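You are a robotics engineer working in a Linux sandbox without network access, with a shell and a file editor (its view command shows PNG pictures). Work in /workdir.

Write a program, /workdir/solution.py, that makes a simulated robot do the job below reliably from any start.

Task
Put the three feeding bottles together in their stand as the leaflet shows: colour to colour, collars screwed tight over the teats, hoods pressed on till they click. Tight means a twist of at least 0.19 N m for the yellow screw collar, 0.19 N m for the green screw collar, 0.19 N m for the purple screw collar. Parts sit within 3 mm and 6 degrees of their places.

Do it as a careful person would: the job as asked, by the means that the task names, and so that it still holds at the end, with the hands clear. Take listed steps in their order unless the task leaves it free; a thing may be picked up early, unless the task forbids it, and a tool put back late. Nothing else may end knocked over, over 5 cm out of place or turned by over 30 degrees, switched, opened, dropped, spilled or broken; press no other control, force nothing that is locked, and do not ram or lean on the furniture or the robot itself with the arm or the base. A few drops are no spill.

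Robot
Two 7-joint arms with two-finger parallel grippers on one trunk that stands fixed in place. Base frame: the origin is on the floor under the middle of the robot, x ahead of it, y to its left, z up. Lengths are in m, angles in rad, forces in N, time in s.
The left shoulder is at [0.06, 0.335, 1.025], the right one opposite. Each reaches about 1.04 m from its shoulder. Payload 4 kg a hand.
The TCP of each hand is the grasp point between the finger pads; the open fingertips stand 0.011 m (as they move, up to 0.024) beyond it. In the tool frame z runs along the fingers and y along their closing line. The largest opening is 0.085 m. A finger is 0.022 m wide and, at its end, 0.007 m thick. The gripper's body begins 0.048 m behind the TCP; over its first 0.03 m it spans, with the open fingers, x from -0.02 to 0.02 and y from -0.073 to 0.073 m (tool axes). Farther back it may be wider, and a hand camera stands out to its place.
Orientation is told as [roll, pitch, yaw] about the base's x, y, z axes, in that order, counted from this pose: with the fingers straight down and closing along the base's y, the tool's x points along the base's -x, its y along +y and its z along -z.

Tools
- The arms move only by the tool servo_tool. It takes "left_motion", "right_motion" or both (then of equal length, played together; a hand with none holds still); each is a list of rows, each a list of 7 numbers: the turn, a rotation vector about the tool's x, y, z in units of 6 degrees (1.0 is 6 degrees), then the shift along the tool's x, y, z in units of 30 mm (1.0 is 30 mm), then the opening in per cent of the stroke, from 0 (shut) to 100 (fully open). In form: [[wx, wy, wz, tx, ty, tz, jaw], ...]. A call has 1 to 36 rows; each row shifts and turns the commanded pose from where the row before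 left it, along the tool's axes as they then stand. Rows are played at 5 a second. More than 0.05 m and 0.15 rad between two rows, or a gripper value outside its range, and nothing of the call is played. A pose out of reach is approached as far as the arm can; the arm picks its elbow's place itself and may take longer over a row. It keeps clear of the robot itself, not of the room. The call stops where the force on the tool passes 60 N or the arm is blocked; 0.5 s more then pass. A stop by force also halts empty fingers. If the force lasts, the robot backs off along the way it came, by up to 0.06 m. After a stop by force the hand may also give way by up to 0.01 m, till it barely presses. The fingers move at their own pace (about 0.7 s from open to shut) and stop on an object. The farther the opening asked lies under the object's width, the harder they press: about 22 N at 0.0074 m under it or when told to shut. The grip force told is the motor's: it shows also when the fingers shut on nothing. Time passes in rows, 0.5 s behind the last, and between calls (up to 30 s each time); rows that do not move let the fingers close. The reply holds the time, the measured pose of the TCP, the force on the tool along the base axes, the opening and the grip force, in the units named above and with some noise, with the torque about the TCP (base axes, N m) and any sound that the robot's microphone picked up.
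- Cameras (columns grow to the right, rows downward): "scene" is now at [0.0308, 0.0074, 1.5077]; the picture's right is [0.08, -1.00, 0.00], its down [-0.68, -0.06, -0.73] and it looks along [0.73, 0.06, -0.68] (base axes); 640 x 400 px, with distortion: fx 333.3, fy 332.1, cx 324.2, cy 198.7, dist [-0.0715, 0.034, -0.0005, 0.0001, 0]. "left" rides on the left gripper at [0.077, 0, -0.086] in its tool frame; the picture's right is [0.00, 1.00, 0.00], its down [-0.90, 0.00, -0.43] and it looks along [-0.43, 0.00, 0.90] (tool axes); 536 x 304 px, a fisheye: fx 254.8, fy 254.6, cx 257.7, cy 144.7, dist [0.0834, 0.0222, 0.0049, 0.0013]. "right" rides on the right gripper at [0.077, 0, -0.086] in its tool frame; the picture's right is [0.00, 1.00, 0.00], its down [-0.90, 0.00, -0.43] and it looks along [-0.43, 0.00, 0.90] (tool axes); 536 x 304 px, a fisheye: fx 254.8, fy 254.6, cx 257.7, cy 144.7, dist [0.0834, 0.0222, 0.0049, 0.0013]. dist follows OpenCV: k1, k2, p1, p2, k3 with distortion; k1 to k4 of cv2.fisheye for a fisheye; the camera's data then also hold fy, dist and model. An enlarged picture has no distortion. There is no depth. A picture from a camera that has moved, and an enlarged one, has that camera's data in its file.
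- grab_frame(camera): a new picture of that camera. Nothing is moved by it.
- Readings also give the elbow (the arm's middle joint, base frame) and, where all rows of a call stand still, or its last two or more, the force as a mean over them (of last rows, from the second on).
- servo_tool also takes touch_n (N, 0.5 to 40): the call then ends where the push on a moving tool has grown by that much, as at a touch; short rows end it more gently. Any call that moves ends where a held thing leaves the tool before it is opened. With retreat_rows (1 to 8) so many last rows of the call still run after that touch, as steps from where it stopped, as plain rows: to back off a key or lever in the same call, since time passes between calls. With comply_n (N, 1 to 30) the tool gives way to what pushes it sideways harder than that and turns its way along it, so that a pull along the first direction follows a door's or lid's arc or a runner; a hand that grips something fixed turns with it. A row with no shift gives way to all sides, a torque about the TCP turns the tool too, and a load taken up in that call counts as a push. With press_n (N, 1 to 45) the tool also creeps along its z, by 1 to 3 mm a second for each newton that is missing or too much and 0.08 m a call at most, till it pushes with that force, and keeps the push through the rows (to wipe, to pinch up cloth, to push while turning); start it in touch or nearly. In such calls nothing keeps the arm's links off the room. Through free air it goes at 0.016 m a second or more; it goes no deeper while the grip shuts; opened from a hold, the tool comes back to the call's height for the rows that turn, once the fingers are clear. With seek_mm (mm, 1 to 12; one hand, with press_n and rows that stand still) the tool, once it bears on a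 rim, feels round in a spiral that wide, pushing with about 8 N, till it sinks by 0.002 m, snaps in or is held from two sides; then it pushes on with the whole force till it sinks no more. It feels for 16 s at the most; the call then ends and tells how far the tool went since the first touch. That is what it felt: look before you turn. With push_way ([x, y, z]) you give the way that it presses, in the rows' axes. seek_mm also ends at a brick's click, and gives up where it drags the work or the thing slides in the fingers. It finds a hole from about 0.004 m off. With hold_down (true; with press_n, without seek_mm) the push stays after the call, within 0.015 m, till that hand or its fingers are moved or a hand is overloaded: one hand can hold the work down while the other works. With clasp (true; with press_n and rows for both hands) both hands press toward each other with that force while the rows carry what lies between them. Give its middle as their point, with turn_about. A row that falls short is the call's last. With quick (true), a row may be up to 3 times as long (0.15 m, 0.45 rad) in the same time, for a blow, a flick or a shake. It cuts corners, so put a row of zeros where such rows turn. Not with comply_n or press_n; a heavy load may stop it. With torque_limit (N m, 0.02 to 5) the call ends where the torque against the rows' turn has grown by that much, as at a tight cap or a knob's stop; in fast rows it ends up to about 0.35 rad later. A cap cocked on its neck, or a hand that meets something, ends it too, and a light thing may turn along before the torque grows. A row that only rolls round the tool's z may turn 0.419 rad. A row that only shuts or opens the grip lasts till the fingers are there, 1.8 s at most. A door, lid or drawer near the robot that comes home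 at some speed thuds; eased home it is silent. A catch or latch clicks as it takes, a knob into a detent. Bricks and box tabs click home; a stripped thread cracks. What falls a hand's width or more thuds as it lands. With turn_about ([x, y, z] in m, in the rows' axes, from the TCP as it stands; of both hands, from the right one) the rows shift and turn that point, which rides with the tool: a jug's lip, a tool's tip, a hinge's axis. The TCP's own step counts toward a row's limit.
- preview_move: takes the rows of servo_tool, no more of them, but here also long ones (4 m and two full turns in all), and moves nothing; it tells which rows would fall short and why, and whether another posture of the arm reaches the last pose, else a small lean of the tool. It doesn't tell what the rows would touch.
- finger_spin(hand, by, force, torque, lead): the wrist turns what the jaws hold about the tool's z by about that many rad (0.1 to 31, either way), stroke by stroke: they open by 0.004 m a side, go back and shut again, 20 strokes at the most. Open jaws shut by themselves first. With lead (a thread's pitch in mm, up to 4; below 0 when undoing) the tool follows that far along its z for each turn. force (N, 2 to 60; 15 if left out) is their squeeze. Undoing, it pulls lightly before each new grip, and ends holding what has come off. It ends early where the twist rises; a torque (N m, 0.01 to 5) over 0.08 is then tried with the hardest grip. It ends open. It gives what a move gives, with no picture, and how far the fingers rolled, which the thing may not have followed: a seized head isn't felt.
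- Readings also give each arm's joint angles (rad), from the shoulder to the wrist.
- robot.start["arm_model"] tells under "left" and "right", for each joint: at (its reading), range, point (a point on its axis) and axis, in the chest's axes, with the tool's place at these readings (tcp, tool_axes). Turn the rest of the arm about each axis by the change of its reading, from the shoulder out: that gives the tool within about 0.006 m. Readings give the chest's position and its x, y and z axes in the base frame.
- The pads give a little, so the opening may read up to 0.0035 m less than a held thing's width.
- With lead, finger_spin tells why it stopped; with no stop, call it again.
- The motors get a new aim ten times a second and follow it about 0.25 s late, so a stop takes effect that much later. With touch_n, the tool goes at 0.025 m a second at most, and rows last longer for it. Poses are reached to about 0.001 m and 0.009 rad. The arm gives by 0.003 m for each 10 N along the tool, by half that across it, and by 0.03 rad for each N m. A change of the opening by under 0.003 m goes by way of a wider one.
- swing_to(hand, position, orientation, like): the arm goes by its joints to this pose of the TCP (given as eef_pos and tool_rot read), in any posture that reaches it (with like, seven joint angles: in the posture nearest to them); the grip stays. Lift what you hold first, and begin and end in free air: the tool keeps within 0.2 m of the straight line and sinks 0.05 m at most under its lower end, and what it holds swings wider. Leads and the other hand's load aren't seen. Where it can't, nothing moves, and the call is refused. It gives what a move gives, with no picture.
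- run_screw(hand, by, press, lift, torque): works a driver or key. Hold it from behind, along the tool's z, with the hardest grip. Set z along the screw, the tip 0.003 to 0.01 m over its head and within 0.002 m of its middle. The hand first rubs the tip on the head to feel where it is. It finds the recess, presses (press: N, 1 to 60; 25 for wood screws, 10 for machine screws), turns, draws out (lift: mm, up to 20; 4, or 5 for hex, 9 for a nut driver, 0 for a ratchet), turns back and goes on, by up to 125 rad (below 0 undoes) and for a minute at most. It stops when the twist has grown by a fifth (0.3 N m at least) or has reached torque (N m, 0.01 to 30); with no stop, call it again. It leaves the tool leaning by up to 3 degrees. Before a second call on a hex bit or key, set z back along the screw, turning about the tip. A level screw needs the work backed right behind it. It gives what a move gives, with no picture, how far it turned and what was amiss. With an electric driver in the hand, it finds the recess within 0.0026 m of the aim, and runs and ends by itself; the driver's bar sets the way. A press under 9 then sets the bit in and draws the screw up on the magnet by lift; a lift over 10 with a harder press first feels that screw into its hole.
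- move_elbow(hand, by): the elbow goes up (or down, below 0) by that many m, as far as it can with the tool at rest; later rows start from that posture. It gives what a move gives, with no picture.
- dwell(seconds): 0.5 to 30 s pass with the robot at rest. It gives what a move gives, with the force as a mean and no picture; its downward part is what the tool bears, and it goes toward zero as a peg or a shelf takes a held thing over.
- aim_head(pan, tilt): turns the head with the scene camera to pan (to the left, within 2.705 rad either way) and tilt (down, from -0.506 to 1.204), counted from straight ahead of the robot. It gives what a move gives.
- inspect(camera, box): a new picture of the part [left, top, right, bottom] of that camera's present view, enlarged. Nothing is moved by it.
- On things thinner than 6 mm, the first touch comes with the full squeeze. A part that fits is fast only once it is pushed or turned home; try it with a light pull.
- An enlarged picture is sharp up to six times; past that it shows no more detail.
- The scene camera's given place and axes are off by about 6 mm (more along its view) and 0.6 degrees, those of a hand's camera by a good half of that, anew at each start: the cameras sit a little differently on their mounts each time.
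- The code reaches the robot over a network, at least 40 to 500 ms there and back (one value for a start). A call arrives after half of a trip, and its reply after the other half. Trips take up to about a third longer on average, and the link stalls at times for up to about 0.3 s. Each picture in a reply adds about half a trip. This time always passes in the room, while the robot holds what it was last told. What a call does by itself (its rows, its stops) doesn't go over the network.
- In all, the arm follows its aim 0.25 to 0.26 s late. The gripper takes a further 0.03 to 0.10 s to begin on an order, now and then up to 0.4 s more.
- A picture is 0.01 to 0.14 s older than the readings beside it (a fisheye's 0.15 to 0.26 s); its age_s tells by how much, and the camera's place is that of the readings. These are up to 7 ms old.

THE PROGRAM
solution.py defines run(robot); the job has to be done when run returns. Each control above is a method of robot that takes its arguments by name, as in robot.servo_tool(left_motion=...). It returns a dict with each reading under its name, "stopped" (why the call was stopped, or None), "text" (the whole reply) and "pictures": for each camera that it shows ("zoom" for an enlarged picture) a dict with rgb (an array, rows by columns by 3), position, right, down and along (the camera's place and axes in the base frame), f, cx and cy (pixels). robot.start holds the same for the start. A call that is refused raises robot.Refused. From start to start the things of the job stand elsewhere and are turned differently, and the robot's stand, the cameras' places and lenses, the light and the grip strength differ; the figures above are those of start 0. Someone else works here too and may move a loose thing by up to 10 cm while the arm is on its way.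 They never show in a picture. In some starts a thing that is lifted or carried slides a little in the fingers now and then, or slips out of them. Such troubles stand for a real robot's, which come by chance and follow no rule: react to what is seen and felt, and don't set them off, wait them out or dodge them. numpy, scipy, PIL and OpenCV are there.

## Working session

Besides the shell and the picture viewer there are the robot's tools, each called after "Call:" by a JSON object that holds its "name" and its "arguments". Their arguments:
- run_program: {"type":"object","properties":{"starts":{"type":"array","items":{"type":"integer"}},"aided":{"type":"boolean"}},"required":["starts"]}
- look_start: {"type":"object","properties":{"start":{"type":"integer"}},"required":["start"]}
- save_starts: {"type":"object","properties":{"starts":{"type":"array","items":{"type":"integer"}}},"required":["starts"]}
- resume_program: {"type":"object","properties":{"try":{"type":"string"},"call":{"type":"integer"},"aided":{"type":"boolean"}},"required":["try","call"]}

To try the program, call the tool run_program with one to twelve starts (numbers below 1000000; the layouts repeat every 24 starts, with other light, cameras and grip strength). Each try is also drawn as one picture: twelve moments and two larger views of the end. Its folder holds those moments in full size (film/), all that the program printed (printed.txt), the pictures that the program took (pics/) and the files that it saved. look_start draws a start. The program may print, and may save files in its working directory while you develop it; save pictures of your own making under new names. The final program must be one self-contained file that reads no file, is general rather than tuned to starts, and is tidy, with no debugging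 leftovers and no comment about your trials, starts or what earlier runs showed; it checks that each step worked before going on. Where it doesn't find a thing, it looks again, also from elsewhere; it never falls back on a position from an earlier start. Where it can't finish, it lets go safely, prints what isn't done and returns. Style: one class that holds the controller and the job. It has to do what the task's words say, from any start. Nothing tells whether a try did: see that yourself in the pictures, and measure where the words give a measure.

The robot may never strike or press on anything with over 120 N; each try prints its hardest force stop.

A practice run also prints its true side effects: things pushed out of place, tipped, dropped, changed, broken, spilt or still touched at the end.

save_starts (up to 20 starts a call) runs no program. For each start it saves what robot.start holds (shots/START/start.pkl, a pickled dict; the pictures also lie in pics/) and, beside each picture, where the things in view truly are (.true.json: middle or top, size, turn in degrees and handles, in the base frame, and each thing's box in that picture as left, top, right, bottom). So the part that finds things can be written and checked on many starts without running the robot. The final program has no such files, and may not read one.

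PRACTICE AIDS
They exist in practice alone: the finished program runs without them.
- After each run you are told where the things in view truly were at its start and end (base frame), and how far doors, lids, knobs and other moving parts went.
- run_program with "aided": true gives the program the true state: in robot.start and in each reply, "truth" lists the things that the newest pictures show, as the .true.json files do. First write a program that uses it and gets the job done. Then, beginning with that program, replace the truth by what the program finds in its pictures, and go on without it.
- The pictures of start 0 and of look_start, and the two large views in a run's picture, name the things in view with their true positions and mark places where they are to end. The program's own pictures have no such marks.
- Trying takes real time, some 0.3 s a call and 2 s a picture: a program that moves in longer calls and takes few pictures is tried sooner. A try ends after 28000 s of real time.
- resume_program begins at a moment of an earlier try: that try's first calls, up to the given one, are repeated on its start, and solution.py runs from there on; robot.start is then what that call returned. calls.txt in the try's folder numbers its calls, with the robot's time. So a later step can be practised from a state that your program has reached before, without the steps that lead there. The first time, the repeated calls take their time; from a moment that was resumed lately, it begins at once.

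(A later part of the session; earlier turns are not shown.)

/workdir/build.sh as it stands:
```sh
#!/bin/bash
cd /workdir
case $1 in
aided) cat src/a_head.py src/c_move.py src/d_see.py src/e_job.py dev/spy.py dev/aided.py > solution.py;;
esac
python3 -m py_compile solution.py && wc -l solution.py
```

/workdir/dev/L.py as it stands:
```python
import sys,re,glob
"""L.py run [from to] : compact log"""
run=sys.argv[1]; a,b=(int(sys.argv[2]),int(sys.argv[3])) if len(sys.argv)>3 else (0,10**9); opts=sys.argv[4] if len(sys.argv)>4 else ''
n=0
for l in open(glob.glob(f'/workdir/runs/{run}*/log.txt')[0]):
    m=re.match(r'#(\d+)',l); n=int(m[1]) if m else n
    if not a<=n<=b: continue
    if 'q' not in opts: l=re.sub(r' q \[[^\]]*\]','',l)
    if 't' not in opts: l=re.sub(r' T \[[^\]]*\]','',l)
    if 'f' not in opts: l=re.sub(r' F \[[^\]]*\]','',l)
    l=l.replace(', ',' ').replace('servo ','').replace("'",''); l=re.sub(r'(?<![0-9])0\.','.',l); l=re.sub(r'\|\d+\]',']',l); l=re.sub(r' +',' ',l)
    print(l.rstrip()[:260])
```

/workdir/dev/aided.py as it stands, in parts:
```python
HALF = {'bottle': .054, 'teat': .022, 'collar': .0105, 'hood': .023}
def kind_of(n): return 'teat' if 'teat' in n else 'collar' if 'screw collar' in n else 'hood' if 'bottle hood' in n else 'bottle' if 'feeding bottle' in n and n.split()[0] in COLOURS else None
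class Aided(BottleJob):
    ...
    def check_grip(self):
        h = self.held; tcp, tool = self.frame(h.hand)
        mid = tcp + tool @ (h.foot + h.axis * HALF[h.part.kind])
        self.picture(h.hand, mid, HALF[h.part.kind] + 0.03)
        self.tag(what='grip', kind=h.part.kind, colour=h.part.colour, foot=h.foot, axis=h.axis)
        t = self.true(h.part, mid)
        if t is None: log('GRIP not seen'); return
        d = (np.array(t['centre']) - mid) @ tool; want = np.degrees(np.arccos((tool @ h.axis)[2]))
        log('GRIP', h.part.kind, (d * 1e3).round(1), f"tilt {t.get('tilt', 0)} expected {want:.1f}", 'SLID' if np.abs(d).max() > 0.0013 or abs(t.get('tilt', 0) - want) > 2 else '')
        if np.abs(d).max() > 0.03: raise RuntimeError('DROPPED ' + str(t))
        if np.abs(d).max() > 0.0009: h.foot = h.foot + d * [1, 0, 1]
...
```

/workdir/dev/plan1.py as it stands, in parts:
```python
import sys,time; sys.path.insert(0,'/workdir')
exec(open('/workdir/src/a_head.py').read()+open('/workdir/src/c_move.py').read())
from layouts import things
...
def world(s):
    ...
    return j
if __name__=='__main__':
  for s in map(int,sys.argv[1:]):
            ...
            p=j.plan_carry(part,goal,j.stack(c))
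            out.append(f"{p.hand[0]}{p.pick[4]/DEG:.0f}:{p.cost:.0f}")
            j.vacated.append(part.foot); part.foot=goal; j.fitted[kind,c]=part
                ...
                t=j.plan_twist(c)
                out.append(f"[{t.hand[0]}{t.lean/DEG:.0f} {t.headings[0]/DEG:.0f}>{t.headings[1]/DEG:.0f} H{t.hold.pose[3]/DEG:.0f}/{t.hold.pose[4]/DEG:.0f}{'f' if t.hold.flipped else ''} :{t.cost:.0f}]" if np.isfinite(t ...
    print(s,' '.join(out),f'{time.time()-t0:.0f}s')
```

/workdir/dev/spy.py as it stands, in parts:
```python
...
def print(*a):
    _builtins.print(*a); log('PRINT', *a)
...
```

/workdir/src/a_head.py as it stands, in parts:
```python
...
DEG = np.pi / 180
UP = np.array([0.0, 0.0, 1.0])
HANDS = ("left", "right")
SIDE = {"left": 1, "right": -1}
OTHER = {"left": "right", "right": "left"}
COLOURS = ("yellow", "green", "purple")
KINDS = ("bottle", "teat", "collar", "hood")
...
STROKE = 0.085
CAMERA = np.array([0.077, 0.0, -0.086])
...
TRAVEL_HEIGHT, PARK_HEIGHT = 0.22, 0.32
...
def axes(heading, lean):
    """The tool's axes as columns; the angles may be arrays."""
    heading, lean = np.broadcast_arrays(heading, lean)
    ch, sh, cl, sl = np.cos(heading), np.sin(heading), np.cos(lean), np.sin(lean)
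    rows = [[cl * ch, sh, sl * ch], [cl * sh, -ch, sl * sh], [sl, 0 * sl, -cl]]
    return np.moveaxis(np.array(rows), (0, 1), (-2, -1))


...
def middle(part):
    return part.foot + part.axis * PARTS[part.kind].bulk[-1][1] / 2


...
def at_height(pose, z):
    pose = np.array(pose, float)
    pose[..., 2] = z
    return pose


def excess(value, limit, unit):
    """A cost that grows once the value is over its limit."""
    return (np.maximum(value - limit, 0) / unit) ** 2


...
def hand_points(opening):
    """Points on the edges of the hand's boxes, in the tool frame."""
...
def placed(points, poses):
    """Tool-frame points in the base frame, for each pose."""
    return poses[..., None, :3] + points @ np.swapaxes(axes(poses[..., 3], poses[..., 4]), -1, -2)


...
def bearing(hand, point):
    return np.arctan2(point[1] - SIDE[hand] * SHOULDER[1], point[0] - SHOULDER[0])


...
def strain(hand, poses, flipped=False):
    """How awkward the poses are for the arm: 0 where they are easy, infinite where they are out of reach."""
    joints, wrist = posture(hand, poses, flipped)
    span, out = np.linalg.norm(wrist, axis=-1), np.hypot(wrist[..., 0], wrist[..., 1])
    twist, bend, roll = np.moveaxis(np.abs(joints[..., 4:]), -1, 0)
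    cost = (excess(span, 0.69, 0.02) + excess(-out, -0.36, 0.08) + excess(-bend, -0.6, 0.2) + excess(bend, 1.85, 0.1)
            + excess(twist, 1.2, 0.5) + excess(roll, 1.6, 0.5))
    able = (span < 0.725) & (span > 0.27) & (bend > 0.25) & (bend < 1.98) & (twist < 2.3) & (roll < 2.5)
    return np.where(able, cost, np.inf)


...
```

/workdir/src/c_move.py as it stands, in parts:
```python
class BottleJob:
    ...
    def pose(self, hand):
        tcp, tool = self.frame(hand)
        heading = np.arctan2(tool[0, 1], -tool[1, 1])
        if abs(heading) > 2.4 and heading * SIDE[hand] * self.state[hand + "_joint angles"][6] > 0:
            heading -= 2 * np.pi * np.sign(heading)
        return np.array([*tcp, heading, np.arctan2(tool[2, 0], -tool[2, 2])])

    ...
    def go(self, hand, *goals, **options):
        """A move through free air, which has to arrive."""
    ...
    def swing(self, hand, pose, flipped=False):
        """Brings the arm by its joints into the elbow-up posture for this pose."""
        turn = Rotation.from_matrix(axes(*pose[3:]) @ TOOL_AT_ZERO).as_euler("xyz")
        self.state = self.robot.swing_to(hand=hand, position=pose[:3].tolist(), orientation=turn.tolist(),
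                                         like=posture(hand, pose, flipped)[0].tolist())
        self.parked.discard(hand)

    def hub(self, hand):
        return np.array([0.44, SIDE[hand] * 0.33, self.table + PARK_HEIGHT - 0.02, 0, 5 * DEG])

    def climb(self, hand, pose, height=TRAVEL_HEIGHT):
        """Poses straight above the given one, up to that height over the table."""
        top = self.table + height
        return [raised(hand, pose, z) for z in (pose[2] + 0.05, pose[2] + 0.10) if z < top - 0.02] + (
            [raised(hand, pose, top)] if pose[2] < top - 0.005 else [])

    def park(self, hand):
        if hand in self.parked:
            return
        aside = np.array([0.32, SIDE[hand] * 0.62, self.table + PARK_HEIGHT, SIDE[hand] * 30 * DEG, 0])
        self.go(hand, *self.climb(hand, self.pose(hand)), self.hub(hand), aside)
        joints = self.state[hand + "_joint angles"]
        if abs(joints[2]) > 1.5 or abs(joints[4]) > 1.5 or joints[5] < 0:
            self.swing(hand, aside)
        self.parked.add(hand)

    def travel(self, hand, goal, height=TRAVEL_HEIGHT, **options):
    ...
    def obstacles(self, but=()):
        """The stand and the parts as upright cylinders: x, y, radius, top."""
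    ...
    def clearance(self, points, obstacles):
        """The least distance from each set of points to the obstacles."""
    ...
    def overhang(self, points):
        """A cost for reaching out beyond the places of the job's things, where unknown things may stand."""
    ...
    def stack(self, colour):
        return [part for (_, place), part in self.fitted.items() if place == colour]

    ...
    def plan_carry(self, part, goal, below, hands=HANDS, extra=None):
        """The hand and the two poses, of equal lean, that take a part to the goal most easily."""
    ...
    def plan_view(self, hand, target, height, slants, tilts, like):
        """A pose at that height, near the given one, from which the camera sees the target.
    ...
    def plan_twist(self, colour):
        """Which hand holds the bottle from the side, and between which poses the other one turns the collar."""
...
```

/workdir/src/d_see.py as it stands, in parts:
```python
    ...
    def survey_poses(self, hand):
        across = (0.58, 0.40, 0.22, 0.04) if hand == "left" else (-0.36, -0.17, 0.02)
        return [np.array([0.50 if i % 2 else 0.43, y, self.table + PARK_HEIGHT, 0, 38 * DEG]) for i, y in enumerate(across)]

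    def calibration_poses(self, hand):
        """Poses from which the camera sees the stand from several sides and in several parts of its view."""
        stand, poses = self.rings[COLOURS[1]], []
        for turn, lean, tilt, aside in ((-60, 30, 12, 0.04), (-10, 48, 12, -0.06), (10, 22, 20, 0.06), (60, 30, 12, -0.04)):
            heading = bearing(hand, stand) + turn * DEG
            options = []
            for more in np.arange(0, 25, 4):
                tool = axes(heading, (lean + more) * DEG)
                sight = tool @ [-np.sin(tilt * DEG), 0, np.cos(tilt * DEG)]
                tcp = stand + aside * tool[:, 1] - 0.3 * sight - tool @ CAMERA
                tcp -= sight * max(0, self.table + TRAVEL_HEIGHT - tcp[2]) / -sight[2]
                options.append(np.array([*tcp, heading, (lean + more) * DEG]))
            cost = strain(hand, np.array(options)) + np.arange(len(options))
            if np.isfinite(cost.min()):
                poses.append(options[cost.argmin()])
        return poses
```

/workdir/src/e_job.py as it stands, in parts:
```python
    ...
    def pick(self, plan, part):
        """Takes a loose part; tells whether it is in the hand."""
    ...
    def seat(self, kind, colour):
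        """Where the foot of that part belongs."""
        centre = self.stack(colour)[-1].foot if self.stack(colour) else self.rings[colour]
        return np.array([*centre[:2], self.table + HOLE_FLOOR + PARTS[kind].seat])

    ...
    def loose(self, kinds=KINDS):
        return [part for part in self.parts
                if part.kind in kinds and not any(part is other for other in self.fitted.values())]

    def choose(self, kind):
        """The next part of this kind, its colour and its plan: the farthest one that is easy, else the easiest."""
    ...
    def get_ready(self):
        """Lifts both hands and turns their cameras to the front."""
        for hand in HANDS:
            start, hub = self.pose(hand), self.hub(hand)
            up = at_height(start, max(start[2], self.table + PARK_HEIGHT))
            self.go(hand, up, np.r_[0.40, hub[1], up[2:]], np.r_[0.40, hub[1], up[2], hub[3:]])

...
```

```bash
cd /workdir && python3 dev/L.py 017_start0 0 30 q | cut -c1-220; python3 dev/L.py 017_start8 36 100 | cut -c1-200
```

```text
#1 [7.5] l n=32 [.4004 .3305 1.2193] h.2 l5.0 r.0 o .0849 g .1 q [-.34 .04 -.35 1.27 .01 1.75 -.01]
#2 [14.4] r n=31 [.3998 -.3299 1.2199] h-.2 l4.8 r.1 o .0855 g .0 q [-.56 .05 -.6 1.26 .03 1.75 -.03]
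#3 [17.7] l n=10 [.3196 .6186 1.2206] h30.0 l.0 r.0 o .0849 g .0 q [-.85 .21 -.02 1.06 .0 1.87 .32]
#4 [19.8] r n=7 [.4304 -.3603 1.2201] h-.1 l38.0 r-.1 o .0855 g .0 q [-.72 -.33 -.31 1.75 -.38 1.1 .46]
#5 grab_frame {camera: right}
#6 [22.0] r n=7 [.4999 -.1691 1.2202] h-.1 l38.0 r-.1 o .0855 g .0 q [-1.12 -.25 -1.3 1.52 -.1 1.03 -.23]
#7 grab_frame {camera: right}
#8 [24.1] r n=7 [.4287 .0214 1.2185] h-.0 l38.0 r.3 o .0855 g .1 q [-1.22 -.55 -1.54 1.27 -.26 1.25 -.49]
#9 grab_frame {camera: right}
#10 [26.5] r n=8 [.4811 .0561 1.1211] h-25.6 l30.2 r-.2 o .0855 g .1 q [-1.65 -.82 -1.73 .99 -.45 1.51 -.86]
#11 inspect {camera: right box: [110 0 339 214]}
#12 [30.1] r n=12 [.3969 .0075 1.1205] h24.5 l47.7 r-.3 o .0855 g .2 q [-.57 -.26 -1.33 1.97 .12 .46 -.52]
#13 inspect {camera: right box: [202 0 394 192]}
#14 [33.7] r n=10 [.6151 -.0361 1.1217] h44.0 l22.1 r.2 o .0855 g .1 q [-2.36 -.6 -2.3 1.0 -.68 1.4 .69]
#15 inspect {camera: right box: [86 0 329 242]}
#16 [36.6] r n=11 [.5814 -.0864 1.1202] h94.5 l30.0 r.0 o .0855 g .1 q [-2.74 -.62 -2.53 .96 -.86 1.72 1.68]
#17 inspect {camera: right box: [173 0 403 214]}
#18 [42.3] r n=22 [.3356 -.5811 1.2178] h-26.0 l.8 r-.0 o .0855 g .0 q [-3.06 -.47 -1.51 1.1 -.54 2.0 .86] [right hand out of reach approached as far as the arm can: row 21 (row 21: joint 1 at its end (1 is at the should
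PRINT 62 in run
 self.survey()
 ~~~~~~~~~~~^^
 File "solution.py" line 844 in survey
 self.travel(hand pose rest=2); self.picture(hand); self.tag(what=survey); self.gather(); self.true_stand()
 ~~~~~~~~~~~^^^^^^^^^^^^^^^^^^^^
 File "solution.py" line 293 in travel
 self.park(OTHER[hand])
 ~~~~~~~~~^^^^^^^^^^^^^
 File "solution.py" line 285 in park
 self.go(hand *self.climb(hand self.pose(hand)) self.hub(hand) aside)
 ~~~~~~~^^^^^^^^^^^^^^^^^^^^^^^^^^^^^^^^^^^^^^^^^^^^^^^^^^^^^^^^^^^^^^^^^
 File "solution.py" line 258 in go
 raise RuntimeError(f"the {hand} hand did not get where it was sent")
RuntimeError: the right hand did not get where it was sent

PRINT clock 42.3 fitted 0 tight set()
#36 grab_frame {camera: left}
MOVED wide teat [.529 .273 .904] [.506 .399 .904] 0
MOVED wide teat [.506 .399 .904] [.529 .273 .904] 0
#37 inspect {camera: left box: [183 0 336 152]}
LOCATE bottle yellow [.684 .381 .9 ] [. . .] tilt 0 yaw 83.0
#38 [71.7] l n=4 [.682 .379 1.1188] h4.0 l11.9 r.0 o .0745 g .1
#39 [75.7] l n=7 [.6829 .3819 1.0424] h4.0 l12.1 r-.1 o .0745 g .0 {touch_n: 4}
#40 inspect {camera: left box: [139 39 378 278]}
LOCATE bottle yellow [.684 .381 .9 ] [. . .] tilt 0 yaw 83.0
#41 [79.0] l n=7 [.6824 .3804 .9843] h4.0 l12.1 r-.1 o .0745 g .1 {touch_n: 4}
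#42 [80.1] l n=2 [.6818 .3809 .9764] h4.0 l12.1 r-.1 o .0745 g .0 {touch_n: 4}
#43 [81.7] l n=1 [.6817 .3812 .9764] h4.0 l12.1 r-.1 o .0548 g 30.4
#44 inspect {camera: left box: [93 28 421 304]}
GRIP bottle [-. .5 -. ] tilt 0 expected .0
#45 [83.0] l n=3 [.6817 .3803 .996] h4.0 l12.1 r-.1 o .0548 g 30.6
#46 [85.0] l n=7 [.6816 .3812 1.1191] h4.0 l12.0 r.0 o .0548 g 30.4
#47 [87.8] l n=11 [.4442 .1518 1.121] h-25.2 l10.0 r.0 o .0548 g 30.9
#48 inspect {camera: left box: [195 0 319 124]}
STAND ([.523 .028 .915] -89.0)
#49 inspect {camera: left box: [93 28 421 304]}
GRIP bottle [ .6 .1 -.4] tilt 2 expected 2.1
#50 [89.0] l n=2 [.5195 .1164 1.1204] h-25.3 l12.1 r-.1 o .0548 g 30.7
#51 [93.7] l n=8 [.5207 .1173 1.0267] h-25.3 l12.3 r.0 o .0548 g 31.0 {touch_n: 4}
#52 inspect {camera: left box: [93 28 421 304]}
GRIP bottle [ .4 .3 -.6] tilt 0 expected .3
#53 [95.0] l n=3 [.5193 .1171 1.0155] h-25.3 l12.3 r.0 o .0548 g 30.8 {touch_n: 4}
#54 [96.0] l n=2 [.5189 .1171 1.0095] h-25.3 l12.3 r.0 o .0548 g 30.8 {touch_n: 4}
#55 [100.3] l n=19 [.5184 .1173 .9843] h-25.3 l12.3 r.0 o .0548 g 30.9 {touch_n: 3} stopped in row 19 (left hand): the force on the tool changed by as much as was asked; the
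#56 inspect {camera: left box: [93 28 421 304]}
GRIP bottle [.5 .2 . ] tilt 0 expected .3
#57 [101.6] l n=1 [.5184 .1173 .9843] h-25.3 l12.3 r.0 o .0741 g .1
#58 [103.0] l n=4 [.5186 .1174 1.0144] h-25.3 l12.4 r.0 o .0741 g .0
#59 [104.8] l n=6 [.5192 .1163 1.1192] h-25.3 l12.3 r.0 o .0741 g .0
#60 [106.3] l n=5 [.5591 .0982 1.1206] h-25.6 l10.0 r.2 o .0741 g .1
#61 inspect {camera: left box: [174 89 340 256]}
LOCATE bottle yellow [.521 .116 .908] [ .2621 -.1948 .0894] tilt 0 yaw 53.0
NOTE FIT green bottle left cost .0 pick [ .604 .311 .978 -.5677 . ] put [ .523 .028 .982 -.76 . ]
#62 [111.5] l n=8 [.6407 .2873 1.1198] h-32.4 l10.0 r-.2 o .0741 g .1
#63 grab_frame {camera: left}
MOVED wide teat [.529 .273 .904] [.506 .399 .904] 0
MOVED wide teat [.506 .399 .904] [.529 .273 .904] 0
#64 inspect {camera: left box: [175 90 340 255]}
LOCATE bottle green [.604 .311 .904] [. . .] tilt 0 yaw -107.0
#65 [112.7] l n=2 [.6043 .3105 1.1209] h-32.9 l.2 r.5 o .0741 g .1
#66 [116.7] l n=7 [.6042 .312 1.0435] h-32.3 l-.5 r-.1 o .0741 g .1 {touch_n: 4}
#67 inspect {camera: left box: [133 11 385 263]}
LOCATE bottle green [.604 .311 .904] [. . .] tilt 0 yaw -107.0
#68 [119.9] l n=7 [.6044 .3115 .9856] h-32.3 l-.5 r-.1 o .0741 g .0 {touch_n: 4}
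#69 [120.9] l n=2 [.6035 .3104 .9784] h-32.3 l-.5 r-.1 o .0741 g .0 {touch_n: 4}
#70 [122.4] l n=1 [.6035 .3103 .9787] h-32.3 l-.5 r-.2 o .0555 g 30.8
#71 inspect {camera: left box: [93 26 421 304]}
GRIP bottle [ .5 .2 -. ] tilt 0 expected .0
#72 [123.6] l n=3 [.6038 .3112 .9984] h-32.4 l-.5 r-.2 o .0555 g 31.1
#73 [125.6] l n=7 [.6032 .3099 1.1204] h-32.4 l-.5 r-.2 o .0555 g 31.1
#74 [128.2] l n=10 [.4858 .0656 1.1198] h-43.3 l.3 r.0 o .0555 g 30.3
#75 inspect {camera: left box: [194 0 324 130]}
STAND ([.523 .028 .915] -89.0)
#76 inspect {camera: left box: [93 26 421 304]}
GRIP bottle [.2 .5 .1] tilt 1 expected .8
#77 [129.4] l n=2 [.5215 .0275 1.1199] h-43.7 l-.5 r-.3 o .0555 g 30.8
#78 [134.2] l n=8 [.5237 .0288 1.0255] h-43.3 l-.5 r.2 o .0555 g 30.4 {touch_n: 4}
#79 inspect {camera: left box: [93 26 421 304]}
GRIP bottle [ . -.3 -.2] tilt 0 expected .4
#80 [135.5] l n=3 [.5232 .0277 1.0124] h-43.3 l-.5 r.2 o .0555 g 31.3 {touch_n: 4}
#81 [136.5] l n=2 [.5231 .0287 1.0086] h-43.3 l-.5 r.2 o .0555 g 30.9 {touch_n: 4}
#82 [140.9] l n=19 [.5229 .0276 .9828] h-43.3 l-.5 r.2 o .0555 g 30.6 {touch_n: 3} stopped in row 19 (left hand): the force on the tool changed by as much as was asked; the
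#83 inspect {camera: left box: [93 26 421 304]}
GRIP bottle [.4 .4 .1] tilt 0 expected .4
#84 [142.0] l n=1 [.5229 .0276 .9828] h-43.3 l-.5 r.2 o .0743 g .1
#85 [143.4] l n=4 [.5226 .0281 1.0129] h-43.3 l-.4 r.2 o .0743 g .1
#86 [145.1] l n=6 [.5228 .0279 1.1194] h-43.3 l-.4 r.2 o .0743 g .1
#87 [146.7] l n=5 [.553 -.002 1.121] h-43.7 l9.6 r-.2 o .0743 g .1
#88 inspect {camera: left box: [174 88 341 255]}
LOCATE bottle green [.523 .027 .908] [ .2694 -.3491 -.0984] tilt 0 yaw -118.0
NOTE FIT purple bottle left cost .1 pick [.6013 .4179 .979 .152 .1047] put [ .5242 -.0593 .983 -1.0537 .1047]
#89 [152.9] l n=13 [.6476 .4255 1.119] h8.4 l10.2 r.2 o .0743 g .1
#90 grab_frame {camera: left}
MOVED wide teat [.529 .273 .904] [.506 .399 .904] 0
MOVED wide teat [.506 .399 .904] [.529 .273 .904] 0
MOVED blue baby bottle teat [.825 .465 1.039] [.83 .555 1.039] 0
#91 inspect {camera: left box: [175 93 340 258]}
LOCATE bottle purple [.602 .418 .904] [. . .] tilt 0 yaw -70.0
#92 [154.1] l n=2 [.6004 .4166 1.1208] h8.8 l6.2 r.0 o .0743 g .0
#93 [158.1] l n=7 [.6021 .418 1.0444] h8.8 l6.0 r.0 o .0743 g .2 {touch_n: 4}
#94 inspect {camera: left box: [135 27 380 272]}
LOCATE bottle purple [.602 .418 .904] [. . .] tilt 0 yaw -70.0
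#95 [161.2] l n=7 [.6008 .4179 .9863] h8.8 l6.0 r.0 o .0743 g .0 {touch_n: 4}
#96 [162.3] l n=2 [.6017 .4171 .9789] h8.8 l6.0 r.0 o .0743 g .0 {touch_n: 4}
#97 [163.9] l n=1 [.6017 .4172 .9791] h8.8 l6.0 r.0 o .0546 g 30.4
#98 inspect {camera: left box: [93 29 421 304]}
GRIP bottle [-.2 .2 -. ] tilt 0 expected nan
#99 [165.2] l n=3 [.6013 .4176 .9989] h8.8 l6.0 r.0 o .0546 g 30.7
#100 [167.0] l n=6 [.6016 .4167 1.1207] h8.8 l6.0 r.0 o .0546 g 31.2
```

```bash
cd /workdir && python3 - <<'E'
def sub(f,a,b):
    s=open(f).read(); assert a in s,(f,a); open(f,'w').write(s.replace(a,b))
sub('dev/aided.py',"'teat' if 'teat' in n","'teat' if 'wide teat' in n")
sub('dev/aided.py',"np.arccos((tool @ h.axis)[2])","np.arccos(min(1, (tool @ h.axis)[2]))")
sub('src/a_head.py',"excess(-out, -0.36, 0.08)","excess(-out, -0.37, 0.1 if flipped else 0.035)")
sub('src/c_move.py',"np.array([0.44, SIDE[hand] * 0.33,","np.array([0.48, SIDE[hand] * 0.33,")
sub('src/c_move.py','''        aside = np.array([0.32, SIDE[hand] * 0.62, self.table + PARK_HEIGHT, SIDE[hand] * 30 * DEG, 0])
        self.go(hand, *self.climb(hand, self.pose(hand)), self.hub(hand), aside)
        joints = self.state[hand + "_joint angles"]
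        if abs(joints[2]) > 1.5 or abs(joints[4]) > 1.5 or joints[5] < 0:
            self.swing(hand, aside)
        self.parked.add(hand)
''','''        aside = np.array([0.34, SIDE[hand] * 0.63, self.table + PARK_HEIGHT, SIDE[hand] * 30 * DEG, 0])
        self.straighten(hand)
        self.go(hand, *self.climb(hand, self.pose(hand)), self.hub(hand), aside)
        self.parked.add(hand)

    def straighten(self, hand):
        """Brings the arm back to its usual posture if the shoulder or the wrist has wound itself up."""
        joints = self.state[hand + "_joint angles"]
        if abs(joints[2]) > 1.2 or abs(joints[4]) > 2.4 or joints[5] < 0:
            self.go(hand, *self.climb(hand, self.pose(hand)), self.hub(hand))
            self.swing(hand, self.hub(hand))
''')
sub('src/c_move.py','''        self.park(OTHER[hand])
        way =''','''        self.park(OTHER[hand])
        self.straighten(hand)
        way =''')
sub('src/d_see.py','''        across = (0.58, 0.40, 0.22, 0.04) if hand == "left" else (-0.36, -0.17, 0.02)
        return [np.array([0.50 if i % 2 else 0.43, y, self.table + PARK_HEIGHT, 0, 38 * DEG]) for i, y in enumerate(across)]
''','''        views = {"left": [(0.45, 0.56, 10, 20), (0.59, 0.40, 0, 30), (0.50, 0.22, 0, 14), (0.53, 0.04, 0, 34)],
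                 "right": [(0.59, -0.36, 0, 30), (0.50, -0.17, 0, 16), (0.52, 0.02, 0, 34)]}
        return [np.array([x, y, self.table + PARK_HEIGHT, heading * DEG, lean * DEG]) for x, y, heading, lean in views[hand]]
''')
s=open('src/d_see.py').read()
s=s[:s.index('    def calibration_poses')]+'''    def calibration_poses(self, hand):
        """Poses from which the camera sees the stand from several sides and in several parts of its view."""
        stand, poses = self.rings[COLOURS[1]], []
        for wish in ((-70, 28, 12, 0.04), (-20, 42, 12, -0.06), (10, 12, 22, 0.06), (70, 28, 12, -0.04)):
            turn, lean = np.array(list(product(np.arange(-20, 21, 10), np.arange(-16, 21, 4)))).T
            heading, tilt = bearing(hand, stand) + (wish[0] + turn) * DEG, wish[2] * DEG
            tool = axes(heading, (wish[1] + lean) * DEG)
            sight = tool @ [-np.sin(tilt), 0, np.cos(tilt)]
            tcp = stand + wish[3] * tool[..., 1] - tool @ CAMERA
            tcp += sight * ((self.table + TRAVEL_HEIGHT - tcp[:, 2]) / sight[:, 2])[:, None]
            options = np.column_stack([tcp, heading, (wish[1] + lean) * DEG])
            cost = strain(hand, options) + (turn / 15) ** 2 + (lean / 8) ** 2
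            cost += self.overhang(placed(hand_points(STROKE)[::3], options))
            if cost.min() < 20:
                poses.append(options[cost.argmin()])
        return poses
'''
open('src/d_see.py','w').write(s)
sub('src/e_job.py',"np.r_[0.40, hub[1], up[2:]], np.r_[0.40, hub[1], up[2], hub[3:]])","np.r_[hub[:2], up[2:]], at_height(hub, up[2]))")
E
./build.sh aided; cat > dev/plan2.py <<'E'
exec(open('/workdir/dev/plan1.py').read().split("if __name__")[0].replace("open('/workdir/src/c_move.py').read()","open('/workdir/src/c_move.py').read()+open('/workdir/src/d_see.py').read()+open('/workdir/src/e_job.py').read()").replace("'teat' in n","'wide teat' in n"))
if __name__=='__main__':
  for s in map(int,sys.argv[1:]):
    j=world(s); out=[]; t0=time.time()
    out.append(str([len(j.calibration_poses(h)) for h in HANDS]))
    for kind in KINDS:
        for _ in COLOURS:
            if kind=='bottle' and j.fitted:
                for part in filter(j.walled_in,j.loose(KINDS[1:])):
                    others=j.obstacles([part]); spots=[v for v in j.vacated if j.clearance(v[None]+0.005*UP,others)>0.04]
                    p,spot=min([(j.plan_carry(part,v,[]),v) for v in spots],key=lambda a:a[0].cost)
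                    out.append(f"<aside {part.kind} {p.cost:.0f}>")
                    if np.isfinite(p.cost): part.foot=spot.copy()
            part,c,p=j.choose(kind); goal=j.seat(kind,c); below=j.stack(c)
            v1=j.plan_view(p.hand,middle(part),TRAVEL_HEIGHT,(22,34) if kind=='bottle' else (0,26),(8,32),p.pick)[1]
            v2=j.plan_view(p.hand,middle(below[-1]) if below else j.rings[c],TRAVEL_HEIGHT,(22,34) if kind=='teat' else (0,26),(5,10),p.put)[1]
            out.append(f"{p.hand[0]}{p.pick[4]/DEG:.0f}:{p.cost:.0f}"+(f"(v{v1:.0f},{v2:.0f})" if max(v1,v2)>4 else ''))
            j.vacated.append(part.foot); part.foot=goal; j.fitted[kind,c]=part
        if kind=='collar':
            for c in COLOURS:
                t=j.plan_twist(c)
                out.append(f"[{t.hand[0]}{t.lean/DEG:.0f} {t.headings[0]/DEG:.0f}>{t.headings[1]/DEG:.0f} H{t.hold.pose[3]/DEG:.0f}/{t.hold.pose[4]/DEG:.0f}{'f' if t.hold.flipped else ''} :{t.cost:.0f}]" if np.isfinite(t.cost) else '[NONE]')
    print(s,' '.join(out),f'{time.time()-t0:.0f}s',flush=True)
E
export OMP_NUM_THREADS=1; python3 dev/plan2.py $(seq 0 11) > /tmp/p1 2>&1 & python3 dev/plan2.py $(seq 12 23) > /tmp/p2 2>&1; wait; cat /tmp/p1 /tmp/p2
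```

```text
886 solution.py
0 [4, 4] l24:1 l12:0 l18:1 l6:0 l12:0 l18:1 l12:6 r12:0 r24:1 [l0 34>-66 H-12/78f :5] [l0 47>-53 H0/78f :7] [r0 58>-42 H12/78f :5] l6:5 r18:1 r30:2 32s
1 [4, 4] l24:2 l18:1 l18:1 l30:2 l18:1 l30:2 r30:2 r6:0 r12:1 [r27 68>28 H-78/78f :14] [r10 -8>-48 H-54/78f :16] [r0 41>-59 H-6/78f :4] r30:2 r18:1 r30:2 21s
2 [4, 4] l24:1 l18:1 l0:0 l18:6 l6:0 l6:0 r24:1 r12:0 l6:0 [l0 33>-67 H-12/78f :5] [l0 49>-51 H0/78f :7] [l0 66>-34 H18/78f :4] r24:2 r30:2 r30:2 34s
3 [4, 4] l24:1 l24:1 l6:0 l0:0 l30:3 l12:0 l18:1 l6:0 l0:0 [l0 28>-72 H-18/78 :5] [l0 49>-51 H0/78f :7] [l0 65>-35 H18/78f :4] l24:1 r30:2 l0:1 36s
4 [4, 4] l24:2 l24:1 l12:1 l12:6 l30:2 l18:1 r30:2 r18:1 l24:1 [l5 31>-69 H-18/78f :5] [l10 34>-46 H0/78f :10] [r10 61>-9 H18/78f :7] r30:3 r30:2 r24:1 29s
5 [4, 4] l18:1 l18:1 l0:0 l0:0 l0:0 l12:0 l30:2 l6:0 l12:1 [l0 33>-67 H-12/78 :5] [l0 49>-51 H0/78f :9] [l0 71>-29 H24/78f :4] l12:1 r18:1 r30:2 39s
6 [4, 4] l24:1 l6:0 l0:0 l30:2 l0:0 l0:0 l12:1 l0:0 l6:0 [l0 39>-61 H-6/78 :5] [l0 44>-56 H0/78f :8] [l0 71>-29 H24/78f :4] l24:1 l30:2 l6:0 28s
7 [4, 4] l12:0 l24:1 l12:0 l12:4 l30:2 l12:0 r18:1 r12:0 r24:1 [l0 34>-66 H-12/78f :5] [l5 47>-43 H0/73f :10] [r0 58>-42 H12/78f :5] r12:8 r30:2 l12:0 28s
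8 [4, 4] l18:1 l0:0 l6:0 l0:0 l6:0 l12:0 r12:0 r6:0 r0:0 [l0 35>-65 H-12/78f :5] [l0 46>-54 H0/78f :8] [r0 51>-49 H6/78f :5] r18:3 r30:2 r12:1 31s
9 [4, 4] l18:1 l18:1 l6:0 l24:3 l6:0 l6:0 r18:1 l30:2 l18:1 [l0 34>-66 H-12/78 :5] [l0 45>-55 H0/78f :7] [l0 63>-37 H18/78f :4] r30:2 r18:1 l18:1 23s
10 [4, 4] l18:1 l18:1 l24:1 l6:0 l30:2 l6:0 r30:2 r12:0 r18:1 [l0 34>-66 H-12/78f :5] [l0 46>-54 H0/78f :7] [l5 44>-46 H6/78f :6] r30:2 r18:1 r36:12 26s
11 [4, 4] l18:1 l12:1 l18:1 l30:2 l18:1 l18:1 r24:1 r12:0 r6:0 [r27 77>37 H-72/78f :13] [r5 19>-41 H-36/78f :13] [r0 40>-60 H-6/78f :4] r30:2 r24:1 r12:0 23s
12 [4, 4] l24:1 l18:1 l24:1 l12:0 l30:2 l12:0 r30:2 l18:1 r18:1 [l5 44>-56 H-6/78f :5] [l5 42>-48 H0/78f :8] [r10 63>-7 H18/78f :7] r30:3 r24:1 r18:1 23s
13 [4, 4] l24:2 l12:1 l12:1 l6:3 l12:0 l18:1 r36:7 r24:1 l12:1 [l0 35>-65 H-12/78 :5] [l5 42>-48 H0/78f :7] [l10 40>-40 H6/78f :7] r30:2 r24:1 l24:2 26s
14 [4, 4] l24:2 l6:0 l0:0 l30:2 l12:4 l6:0 l24:1 r12:0 l6:0 [l0 28>-62 H-18/73 :8] [l0 49>-51 H0/78f :7] [l0 65>-35 H18/78f :4] l30:2 r30:2 l12:0 31s
15 [4, 4] l18:1 l24:1 l12:0 l6:0 l6:0 l12:0 r30:2 l12:1 r12:0 [l0 34>-66 H-12/78f :5] [l0 46>-54 H0/78f :7] [l5 44>-46 H6/78f :6] r24:1 r30:2 r30:2 25s
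16 [4, 4] l6:0 l12:0 l0:0 l30:2 l18:2 l18:2 r30:2 l12:5 l24:1 [l0 34>-66 H-12/78 :5] [l0 45>-55 H0/78f :7] [l0 93>-7 H42/78f :5] r24:1 r18:1 l12:0 26s
17 [4, 4] l18:1 l24:1 l12:0 l0:0 l0:0 l18:2 l18:1 l12:0 r18:1 [l0 28>-72 H-18/78 :5] [l0 49>-51 H0/78f :7] [l0 65>-35 H18/78f :4] l18:1 r18:1 r30:2 39s
18 [4, 4] l18:2 l12:0 l0:0 l12:3 l12:5 l24:3 l18:1 l6:0 l0:0 [l0 39>-61 H-6/78 :5] [l0 44>-56 H0/78f :10] [l0 65>-35 H18/78f :4] r30:2 l12:0 l24:1 33s
19 [4, 4] l18:1 <aside hood 4> l24:1 l12:1 l30:2 l18:1 r18:1 r18:1 r18:1 r30:2 [l5 31>-69 H-18/78f :5] [l10 34>-46 H0/78f :10] [r10 61>-9 H18/78f :7] l24:2 r18:4 r30:2 23s
20 [4, 4] l12:3 l18:1 l18:1 l0:0 l0:0 l6:0 l6:0 l12:0 l18:1 [l0 39>-61 H-6/78 :5] [l0 45>-55 H0/78f :7] [l0 71>-29 H24/78f :4] l18:2 l30:2 r30:2 28s
21 [4, 4] l12:1 l24:1 l6:0 l18:4 l6:0 r6:0 r18:1 r12:0 r6:0 [l0 37>-63 H-12/78f :5] [l0 49>-51 H0/78f :9] [r0 54>-46 H6/78f :5] r24:2 l12:6 r6:0 31s
22 [4, 4] l18:2 l12:0 l6:0 l0:0 l12:0 l6:0 l12:1 l18:1 l12:10 [l0 34>-66 H-12/78 :5] [l0 45>-55 H0/78f :7] [l0 63>-37 H18/78f :4] l6:7 r24:2 r30:2 31s
23 [4, 4] l12:1 l12:0 l18:1 l30:2 l18:1 l18:1 l30:2 l18:1 r18:1 [l5 31>-69 H-18/78 :5] [l5 34>-56 H-6/78f :11] [l10 21>-39 H6/78f :8] r30:2 l24:1 r18:1 23s
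```

Call:
{"name": "run_program", "arguments": {"starts": [0,8,19,1], "aided": true}}

```text
start 0: the program ran to its end; ended at 2398 s after 1403 calls; force stops 0; side effects: none; picture: runs/018_start0/film.png
truly, at the start (base frame, m): bottle stand middle [0.61, 0.04, 0.915], turned -90.0 degrees; yellow feeding bottle middle [0.734, 0.355, 0.954], turned 73.0 degrees; wide teat middle [0.544, 0.412, 0.926], turned 15.0 degrees; green feeding bottle middle [0.64, 0.251, 0.958], turned -92.0 degrees; wide teat middle [0.543, 0.327, 0.926], turned 164.0 degrees; purple feeding bottle middle [0.624, 0.418, 0.958], turned -93.0 degrees; wide teat middle [0.522, 0.136, 0.922], turned -69.0 degrees; yellow screw collar middle [0.575, -0.336, 0.914], turned -89.0 degrees; yellow bottle hood middle [0.705, 0.151, 0.923], turned 87.0 degrees; green screw collar middle [0.715, 0.017, 0.91], turned -174.0 degrees; green bottle hood middle [0.663, -0.148, 0.927], turned -167.0 degrees; purple screw collar middle [0.581, -0.211, 0.914], turned 169.0 degrees; purple bottle hood middle [0.663, -0.335, 0.927], turned -89.0 degrees; collar tray middle [0.618, -0.249, 0.906], turned -89.0 degrees; bottle tray middle [0.599, 0.338, 0.906], turned -92.0 degrees; clear feeding bottle middle [0.795, 0.26, 0.975], turned -90.0 degrees
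truly, at the end (base frame, m): bottle stand middle [0.609, 0.038, 0.915], turned -90.0 degrees; yellow feeding bottle middle [0.608, 0.125, 0.962], turned 3.0 degrees; wide teat middle [0.608, 0.125, 1.034], turned 1.0 degrees; green feeding bottle middle [0.609, 0.037, 0.962], turned -169.0 degrees; wide teat middle [0.609, 0.037, 1.034], turned 140.0 degrees; purple feeding bottle middle [0.608, -0.05, 0.962], turned 166.0 degrees; wide teat middle [0.608, -0.05, 1.034], turned -99.0 degrees; yellow screw collar middle [0.608, 0.125, 1.014], turned 78.0 degrees; yellow bottle hood middle [0.608, 0.125, 1.04], turned 93.0 degrees; green screw collar middle [0.609, 0.037, 1.014], turned -10.0 degrees; green bottle hood middle [0.609, 0.037, 1.04], turned -150.0 degrees; purple screw collar middle [0.608, -0.05, 1.014], turned -12.0 degrees; purple bottle hood middle [0.608, -0.05, 1.04], turned -12.0 degrees; bottle leaflet middle [0.673, 0.714, 1.033], turned -98.0 degrees
truly, parts that move: formula water dispenser amount dial turns from 0 (shut) to 110 (open) degrees: 0 at the start, 0 to 0 on the way, 0 at the end; probe thermometer power button slides from 0 (shut) to 2 (open) mm: -0 at the start, -0 to -0 on the way, -0 at the end; formula water dispenser start button slides from 0 (shut) to 3 (open) mm: -0 at the start, -0 to -0 on the way, -0 at the end
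clock 2398.1 fitted 12 tight set()

start 8: the program ran to its end; ended at 1975 s after 1155 calls; force stops 0; side effects: none; picture: runs/018_start8/film.png
truly, at the start (base frame, m): bottle stand middle [0.523, 0.028, 0.915], turned -89.0 degrees; yellow feeding bottle middle [0.684, 0.381, 0.954], turned 83.0 degrees; wide teat middle [0.48, 0.548, 0.922], turned 33.0 degrees; green feeding bottle middle [0.604, 0.311, 0.958], turned -107.0 degrees; wide teat middle [0.506, 0.399, 0.926], turned -139.0 degrees; purple feeding bottle middle [0.602, 0.418, 0.958], turned -70.0 degrees; wide teat middle [0.529, 0.273, 0.926], turned 8.0 degrees; yellow screw collar middle [0.53, -0.344, 0.914], turned 81.0 degrees; yellow bottle hood middle [0.637, 0.015, 0.923], turned -40.0 degrees; green screw collar middle [0.514, -0.166, 0.914], turned -90.0 degrees; green bottle hood middle [0.591, -0.242, 0.927], turned -105.0 degrees; purple screw collar middle [0.514, -0.252, 0.914], turned -90.0 degrees; purple bottle hood middle [0.602, -0.338, 0.927], turned -90.0 degrees; collar tray middle [0.558, -0.252, 0.906], turned -90.0 degrees; bottle tray middle [0.558, 0.332, 0.906], turned -90.0 degrees; squeezed orange peel middle [0.735, -0.2, 0.913], turned -90.0 degrees
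truly, at the end (base frame, m): bottle stand middle [0.522, 0.027, 0.915], turned -88.0 degrees; yellow feeding bottle middle [0.519, 0.114, 0.962], turned 20.0 degrees; wide teat middle [0.525, -0.061, 1.034], turned -10.0 degrees; green feeding bottle middle [0.522, 0.026, 0.962], turned -153.0 degrees; wide teat middle [0.522, 0.026, 1.034], turned 145.0 degrees; purple feeding bottle middle [0.525, -0.061, 0.962], turned -134.0 degrees; wide teat middle [0.519, 0.114, 1.034], turned -33.0 degrees; yellow screw collar middle [0.519, 0.114, 1.014], turned -55.0 degrees; yellow bottle hood middle [0.637, 0.015, 0.923], turned -40.0 degrees; green screw collar middle [0.522, 0.026, 1.014], turned 57.0 degrees; green bottle hood middle [0.593, -0.238, 0.927], turned -104.0 degrees; purple screw collar middle [0.525, -0.061, 1.014], turned 119.0 degrees; purple bottle hood middle [0.605, -0.333, 0.927], turned -90.0 degrees; collar tray middle [0.56, -0.248, 0.906], turned -90.0 degrees; formula water dispenser amount dial middle [0.821, 0.022, 1.145], turned to 0.0 degrees (shut 0.0, open 110.0); squeezed orange peel middle [0.735, -0.2, 0.913], turned -90.0 degrees
truly, parts that move: formula water dispenser amount dial turns from 0 (shut) to 110 (open) degrees: 0 at the start, 0 to 0 on the way, 0 at the end; formula water dispenser start button slides from 0 (shut) to 3 (open) mm: -0 at the start, -0 to -0 on the way, -0 at the end; probe thermometer power button slides from 0 (shut) to 2 (open) mm: -0 at the start, -0 to -0 on the way, -0 at the end
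 swing
    self.state = self.robot.swing_to(hand=hand, position=pose[:3].tolist(), orientation=turn.tolist(),
                 ~~~~~~~~~~~~~~~~~~~^^^^^^^^^^^^^^^^^^^^^^^^^^^^^^^^^^^^^^^^^^^^^^^^^^^^^^^^^^^^^^^^^^
                                     like=posture(hand, pose, flipped)[0].tolist())
                                     ^^^^^^^^^^^^^^^^^^^^^^^^^^^^^^^^^^^^^^^^^^^^^^
  File "solution.py", line 803, in call
    try: r = f(**k)
             ~^^^^^
    return self._answer()
           ~~~~~~~~~~~~^^
Refused: it found no way there; nothing moved

clock 1974.7 fitted 9 tight set()

start 19: the program ran to its end; ended at 3374 s after 1778 calls; force stops 0; side effects: none; picture: runs/018_start19/film.png
truly, at the start (base frame, m): bottle stand middle [0.66, 0.04, 0.915], turned -90.0 degrees; yellow feeding bottle middle [0.721, 0.343, 0.958], turned -110.0 degrees; wide teat middle [0.725, 0.235, 0.926], turned -30.0 degrees; green feeding bottle middle [0.616, 0.252, 0.958], turned 145.0 degrees; wide teat middle [0.646, 0.4, 0.926], turned 176.0 degrees; purple feeding bottle middle [0.721, 0.429, 0.958], turned -70.0 degrees; wide teat middle [0.564, 0.051, 0.922], turned 20.0 degrees; yellow screw collar middle [0.63, -0.329, 0.914], turned -88.0 degrees; yellow bottle hood middle [0.757, 0.022, 0.923], turned -158.0 degrees; green screw collar middle [0.632, -0.15, 0.914], turned 84.0 degrees; green bottle hood middle [0.715, -0.24, 0.927], turned -88.0 degrees; purple screw collar middle [0.632, -0.257, 0.914], turned 1.0 degrees; purple bottle hood middle [0.717, -0.163, 0.927], turned -162.0 degrees; collar tray middle [0.671, -0.242, 0.906], turned -88.0 degrees
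truly, at the end (base frame, m): bottle stand middle [0.658, 0.037, 0.915], turned -89.0 degrees; yellow feeding bottle middle [0.656, 0.125, 0.962], turned 157.0 degrees; wide teat middle [0.655, 0.124, 1.034], turned -44.0 degrees; green feeding bottle middle [0.658, 0.036, 0.962], turned 66.0 degrees; wide teat middle [0.657, 0.036, 1.034], turned 111.0 degrees; purple feeding bottle middle [0.659, -0.052, 0.962], turned -162.0 degrees; wide teat middle [0.659, -0.052, 1.034], turned -43.0 degrees; yellow screw collar middle [0.656, 0.125, 1.014], turned 160.0 degrees; yellow bottle hood middle [0.656, 0.125, 1.04], turned -83.0 degrees; green screw collar middle [0.658, 0.036, 1.014], turned -110.0 degrees; green bottle hood middle [0.658, 0.036, 1.04], turned -15.0 degrees; purple screw collar middle [0.659, -0.052, 1.014], turned 130.0 degrees; purple bottle hood middle [0.659, -0.052, 1.04], turned 169.0 degrees
truly, parts that move: formula water dispenser amount dial turns from 0 (shut) to 110 (open) degrees: 0 at the start, 0 to 0 on the way, 0 at the end; probe thermometer power button slides from 0 (shut) to 2 (open) mm: -0 at the start, -0 to -0 on the way, -0 at the end; formula water dispenser start button slides from 0 (shut) to 3 (open) mm: -0 at the start, -0 to -0 on the way, -0 at the end
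clock 3374.2 fitted 12 tight set()

start 1: the program ran to its end; ended at 3983 s after 2161 calls; force stops 0; side effects: none; picture: runs/018_start1/film.png
truly, at the start (base frame, m): bottle stand middle [0.647, -0.034, 0.915], turned -145.0 degrees; yellow feeding bottle middle [0.702, 0.282, 0.958], turned -110.0 degrees; wide teat middle [0.612, 0.368, 0.926], turned -90.0 degrees; green feeding bottle middle [0.702, 0.196, 0.958], turned -90.0 degrees; wide teat middle [0.772, 0.208, 0.922], turned -169.0 degrees; purple feeding bottle middle [0.702, 0.368, 0.958], turned -70.0 degrees; wide teat middle [0.583, 0.489, 0.922], turned 63.0 degrees; yellow screw collar middle [0.63, -0.389, 0.914], turned -85.0 degrees; yellow bottle hood middle [0.704, -0.211, 0.927], turned -85.0 degrees; green screw collar middle [0.616, -0.218, 0.914], turned -85.0 degrees; green bottle hood middle [0.711, -0.297, 0.927], turned -85.0 degrees; purple screw collar middle [0.627, -0.293, 0.914], turned 23.0 degrees; purple bottle hood middle [0.718, -0.382, 0.927], turned -85.0 degrees; bottle tray middle [0.658, 0.282, 0.906], turned -90.0 degrees; collar tray middle [0.667, -0.3, 0.906], turned -85.0 degrees; clear feeding bottle middle [0.845, 0.21, 0.975], turned -90.0 degrees
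truly, at the end (base frame, m): bottle stand middle [0.649, -0.02, 0.915], turned -145.0 degrees; yellow feeding bottle middle [0.72, 0.031, 0.962], turned -144.0 degrees; wide teat middle [0.576, -0.071, 1.034], turned 180.0 degrees; green feeding bottle middle [0.648, -0.019, 0.962], turned -156.0 degrees; wide teat middle [0.648, -0.019, 1.034], turned 100.0 degrees; purple feeding bottle middle [0.577, -0.071, 0.962], turned -141.0 degrees; wide teat middle [0.719, 0.031, 1.034], turned -92.0 degrees; yellow screw collar middle [0.72, 0.031, 1.014], turned 97.0 degrees; yellow bottle hood middle [0.72, 0.031, 1.04], turned -37.0 degrees; green screw collar middle [0.648, -0.019, 1.014], turned 57.0 degrees; green bottle hood middle [0.648, -0.019, 1.04], turned -71.0 degrees; purple screw collar middle [0.577, -0.071, 1.014], turned -110.0 degrees; purple bottle hood middle [0.577, -0.071, 1.04], turned -5.0 degrees
truly, parts that move: formula water dispenser amount dial turns from 0 (shut) to 110 (open) degrees: 0 at the start, 0 to 0 on the way, 0 at the end; probe thermometer power button slides from 0 (shut) to 2 (open) mm: -0 at the start, -0 to -0 on the way, -0 at the end; steam steriliser start button slides from 0 (shut) to 3 (open) mm: -0 at the start, -0 to -0 on the way, -0 at the end
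clock 3982.9 fitted 12 tight set()
```

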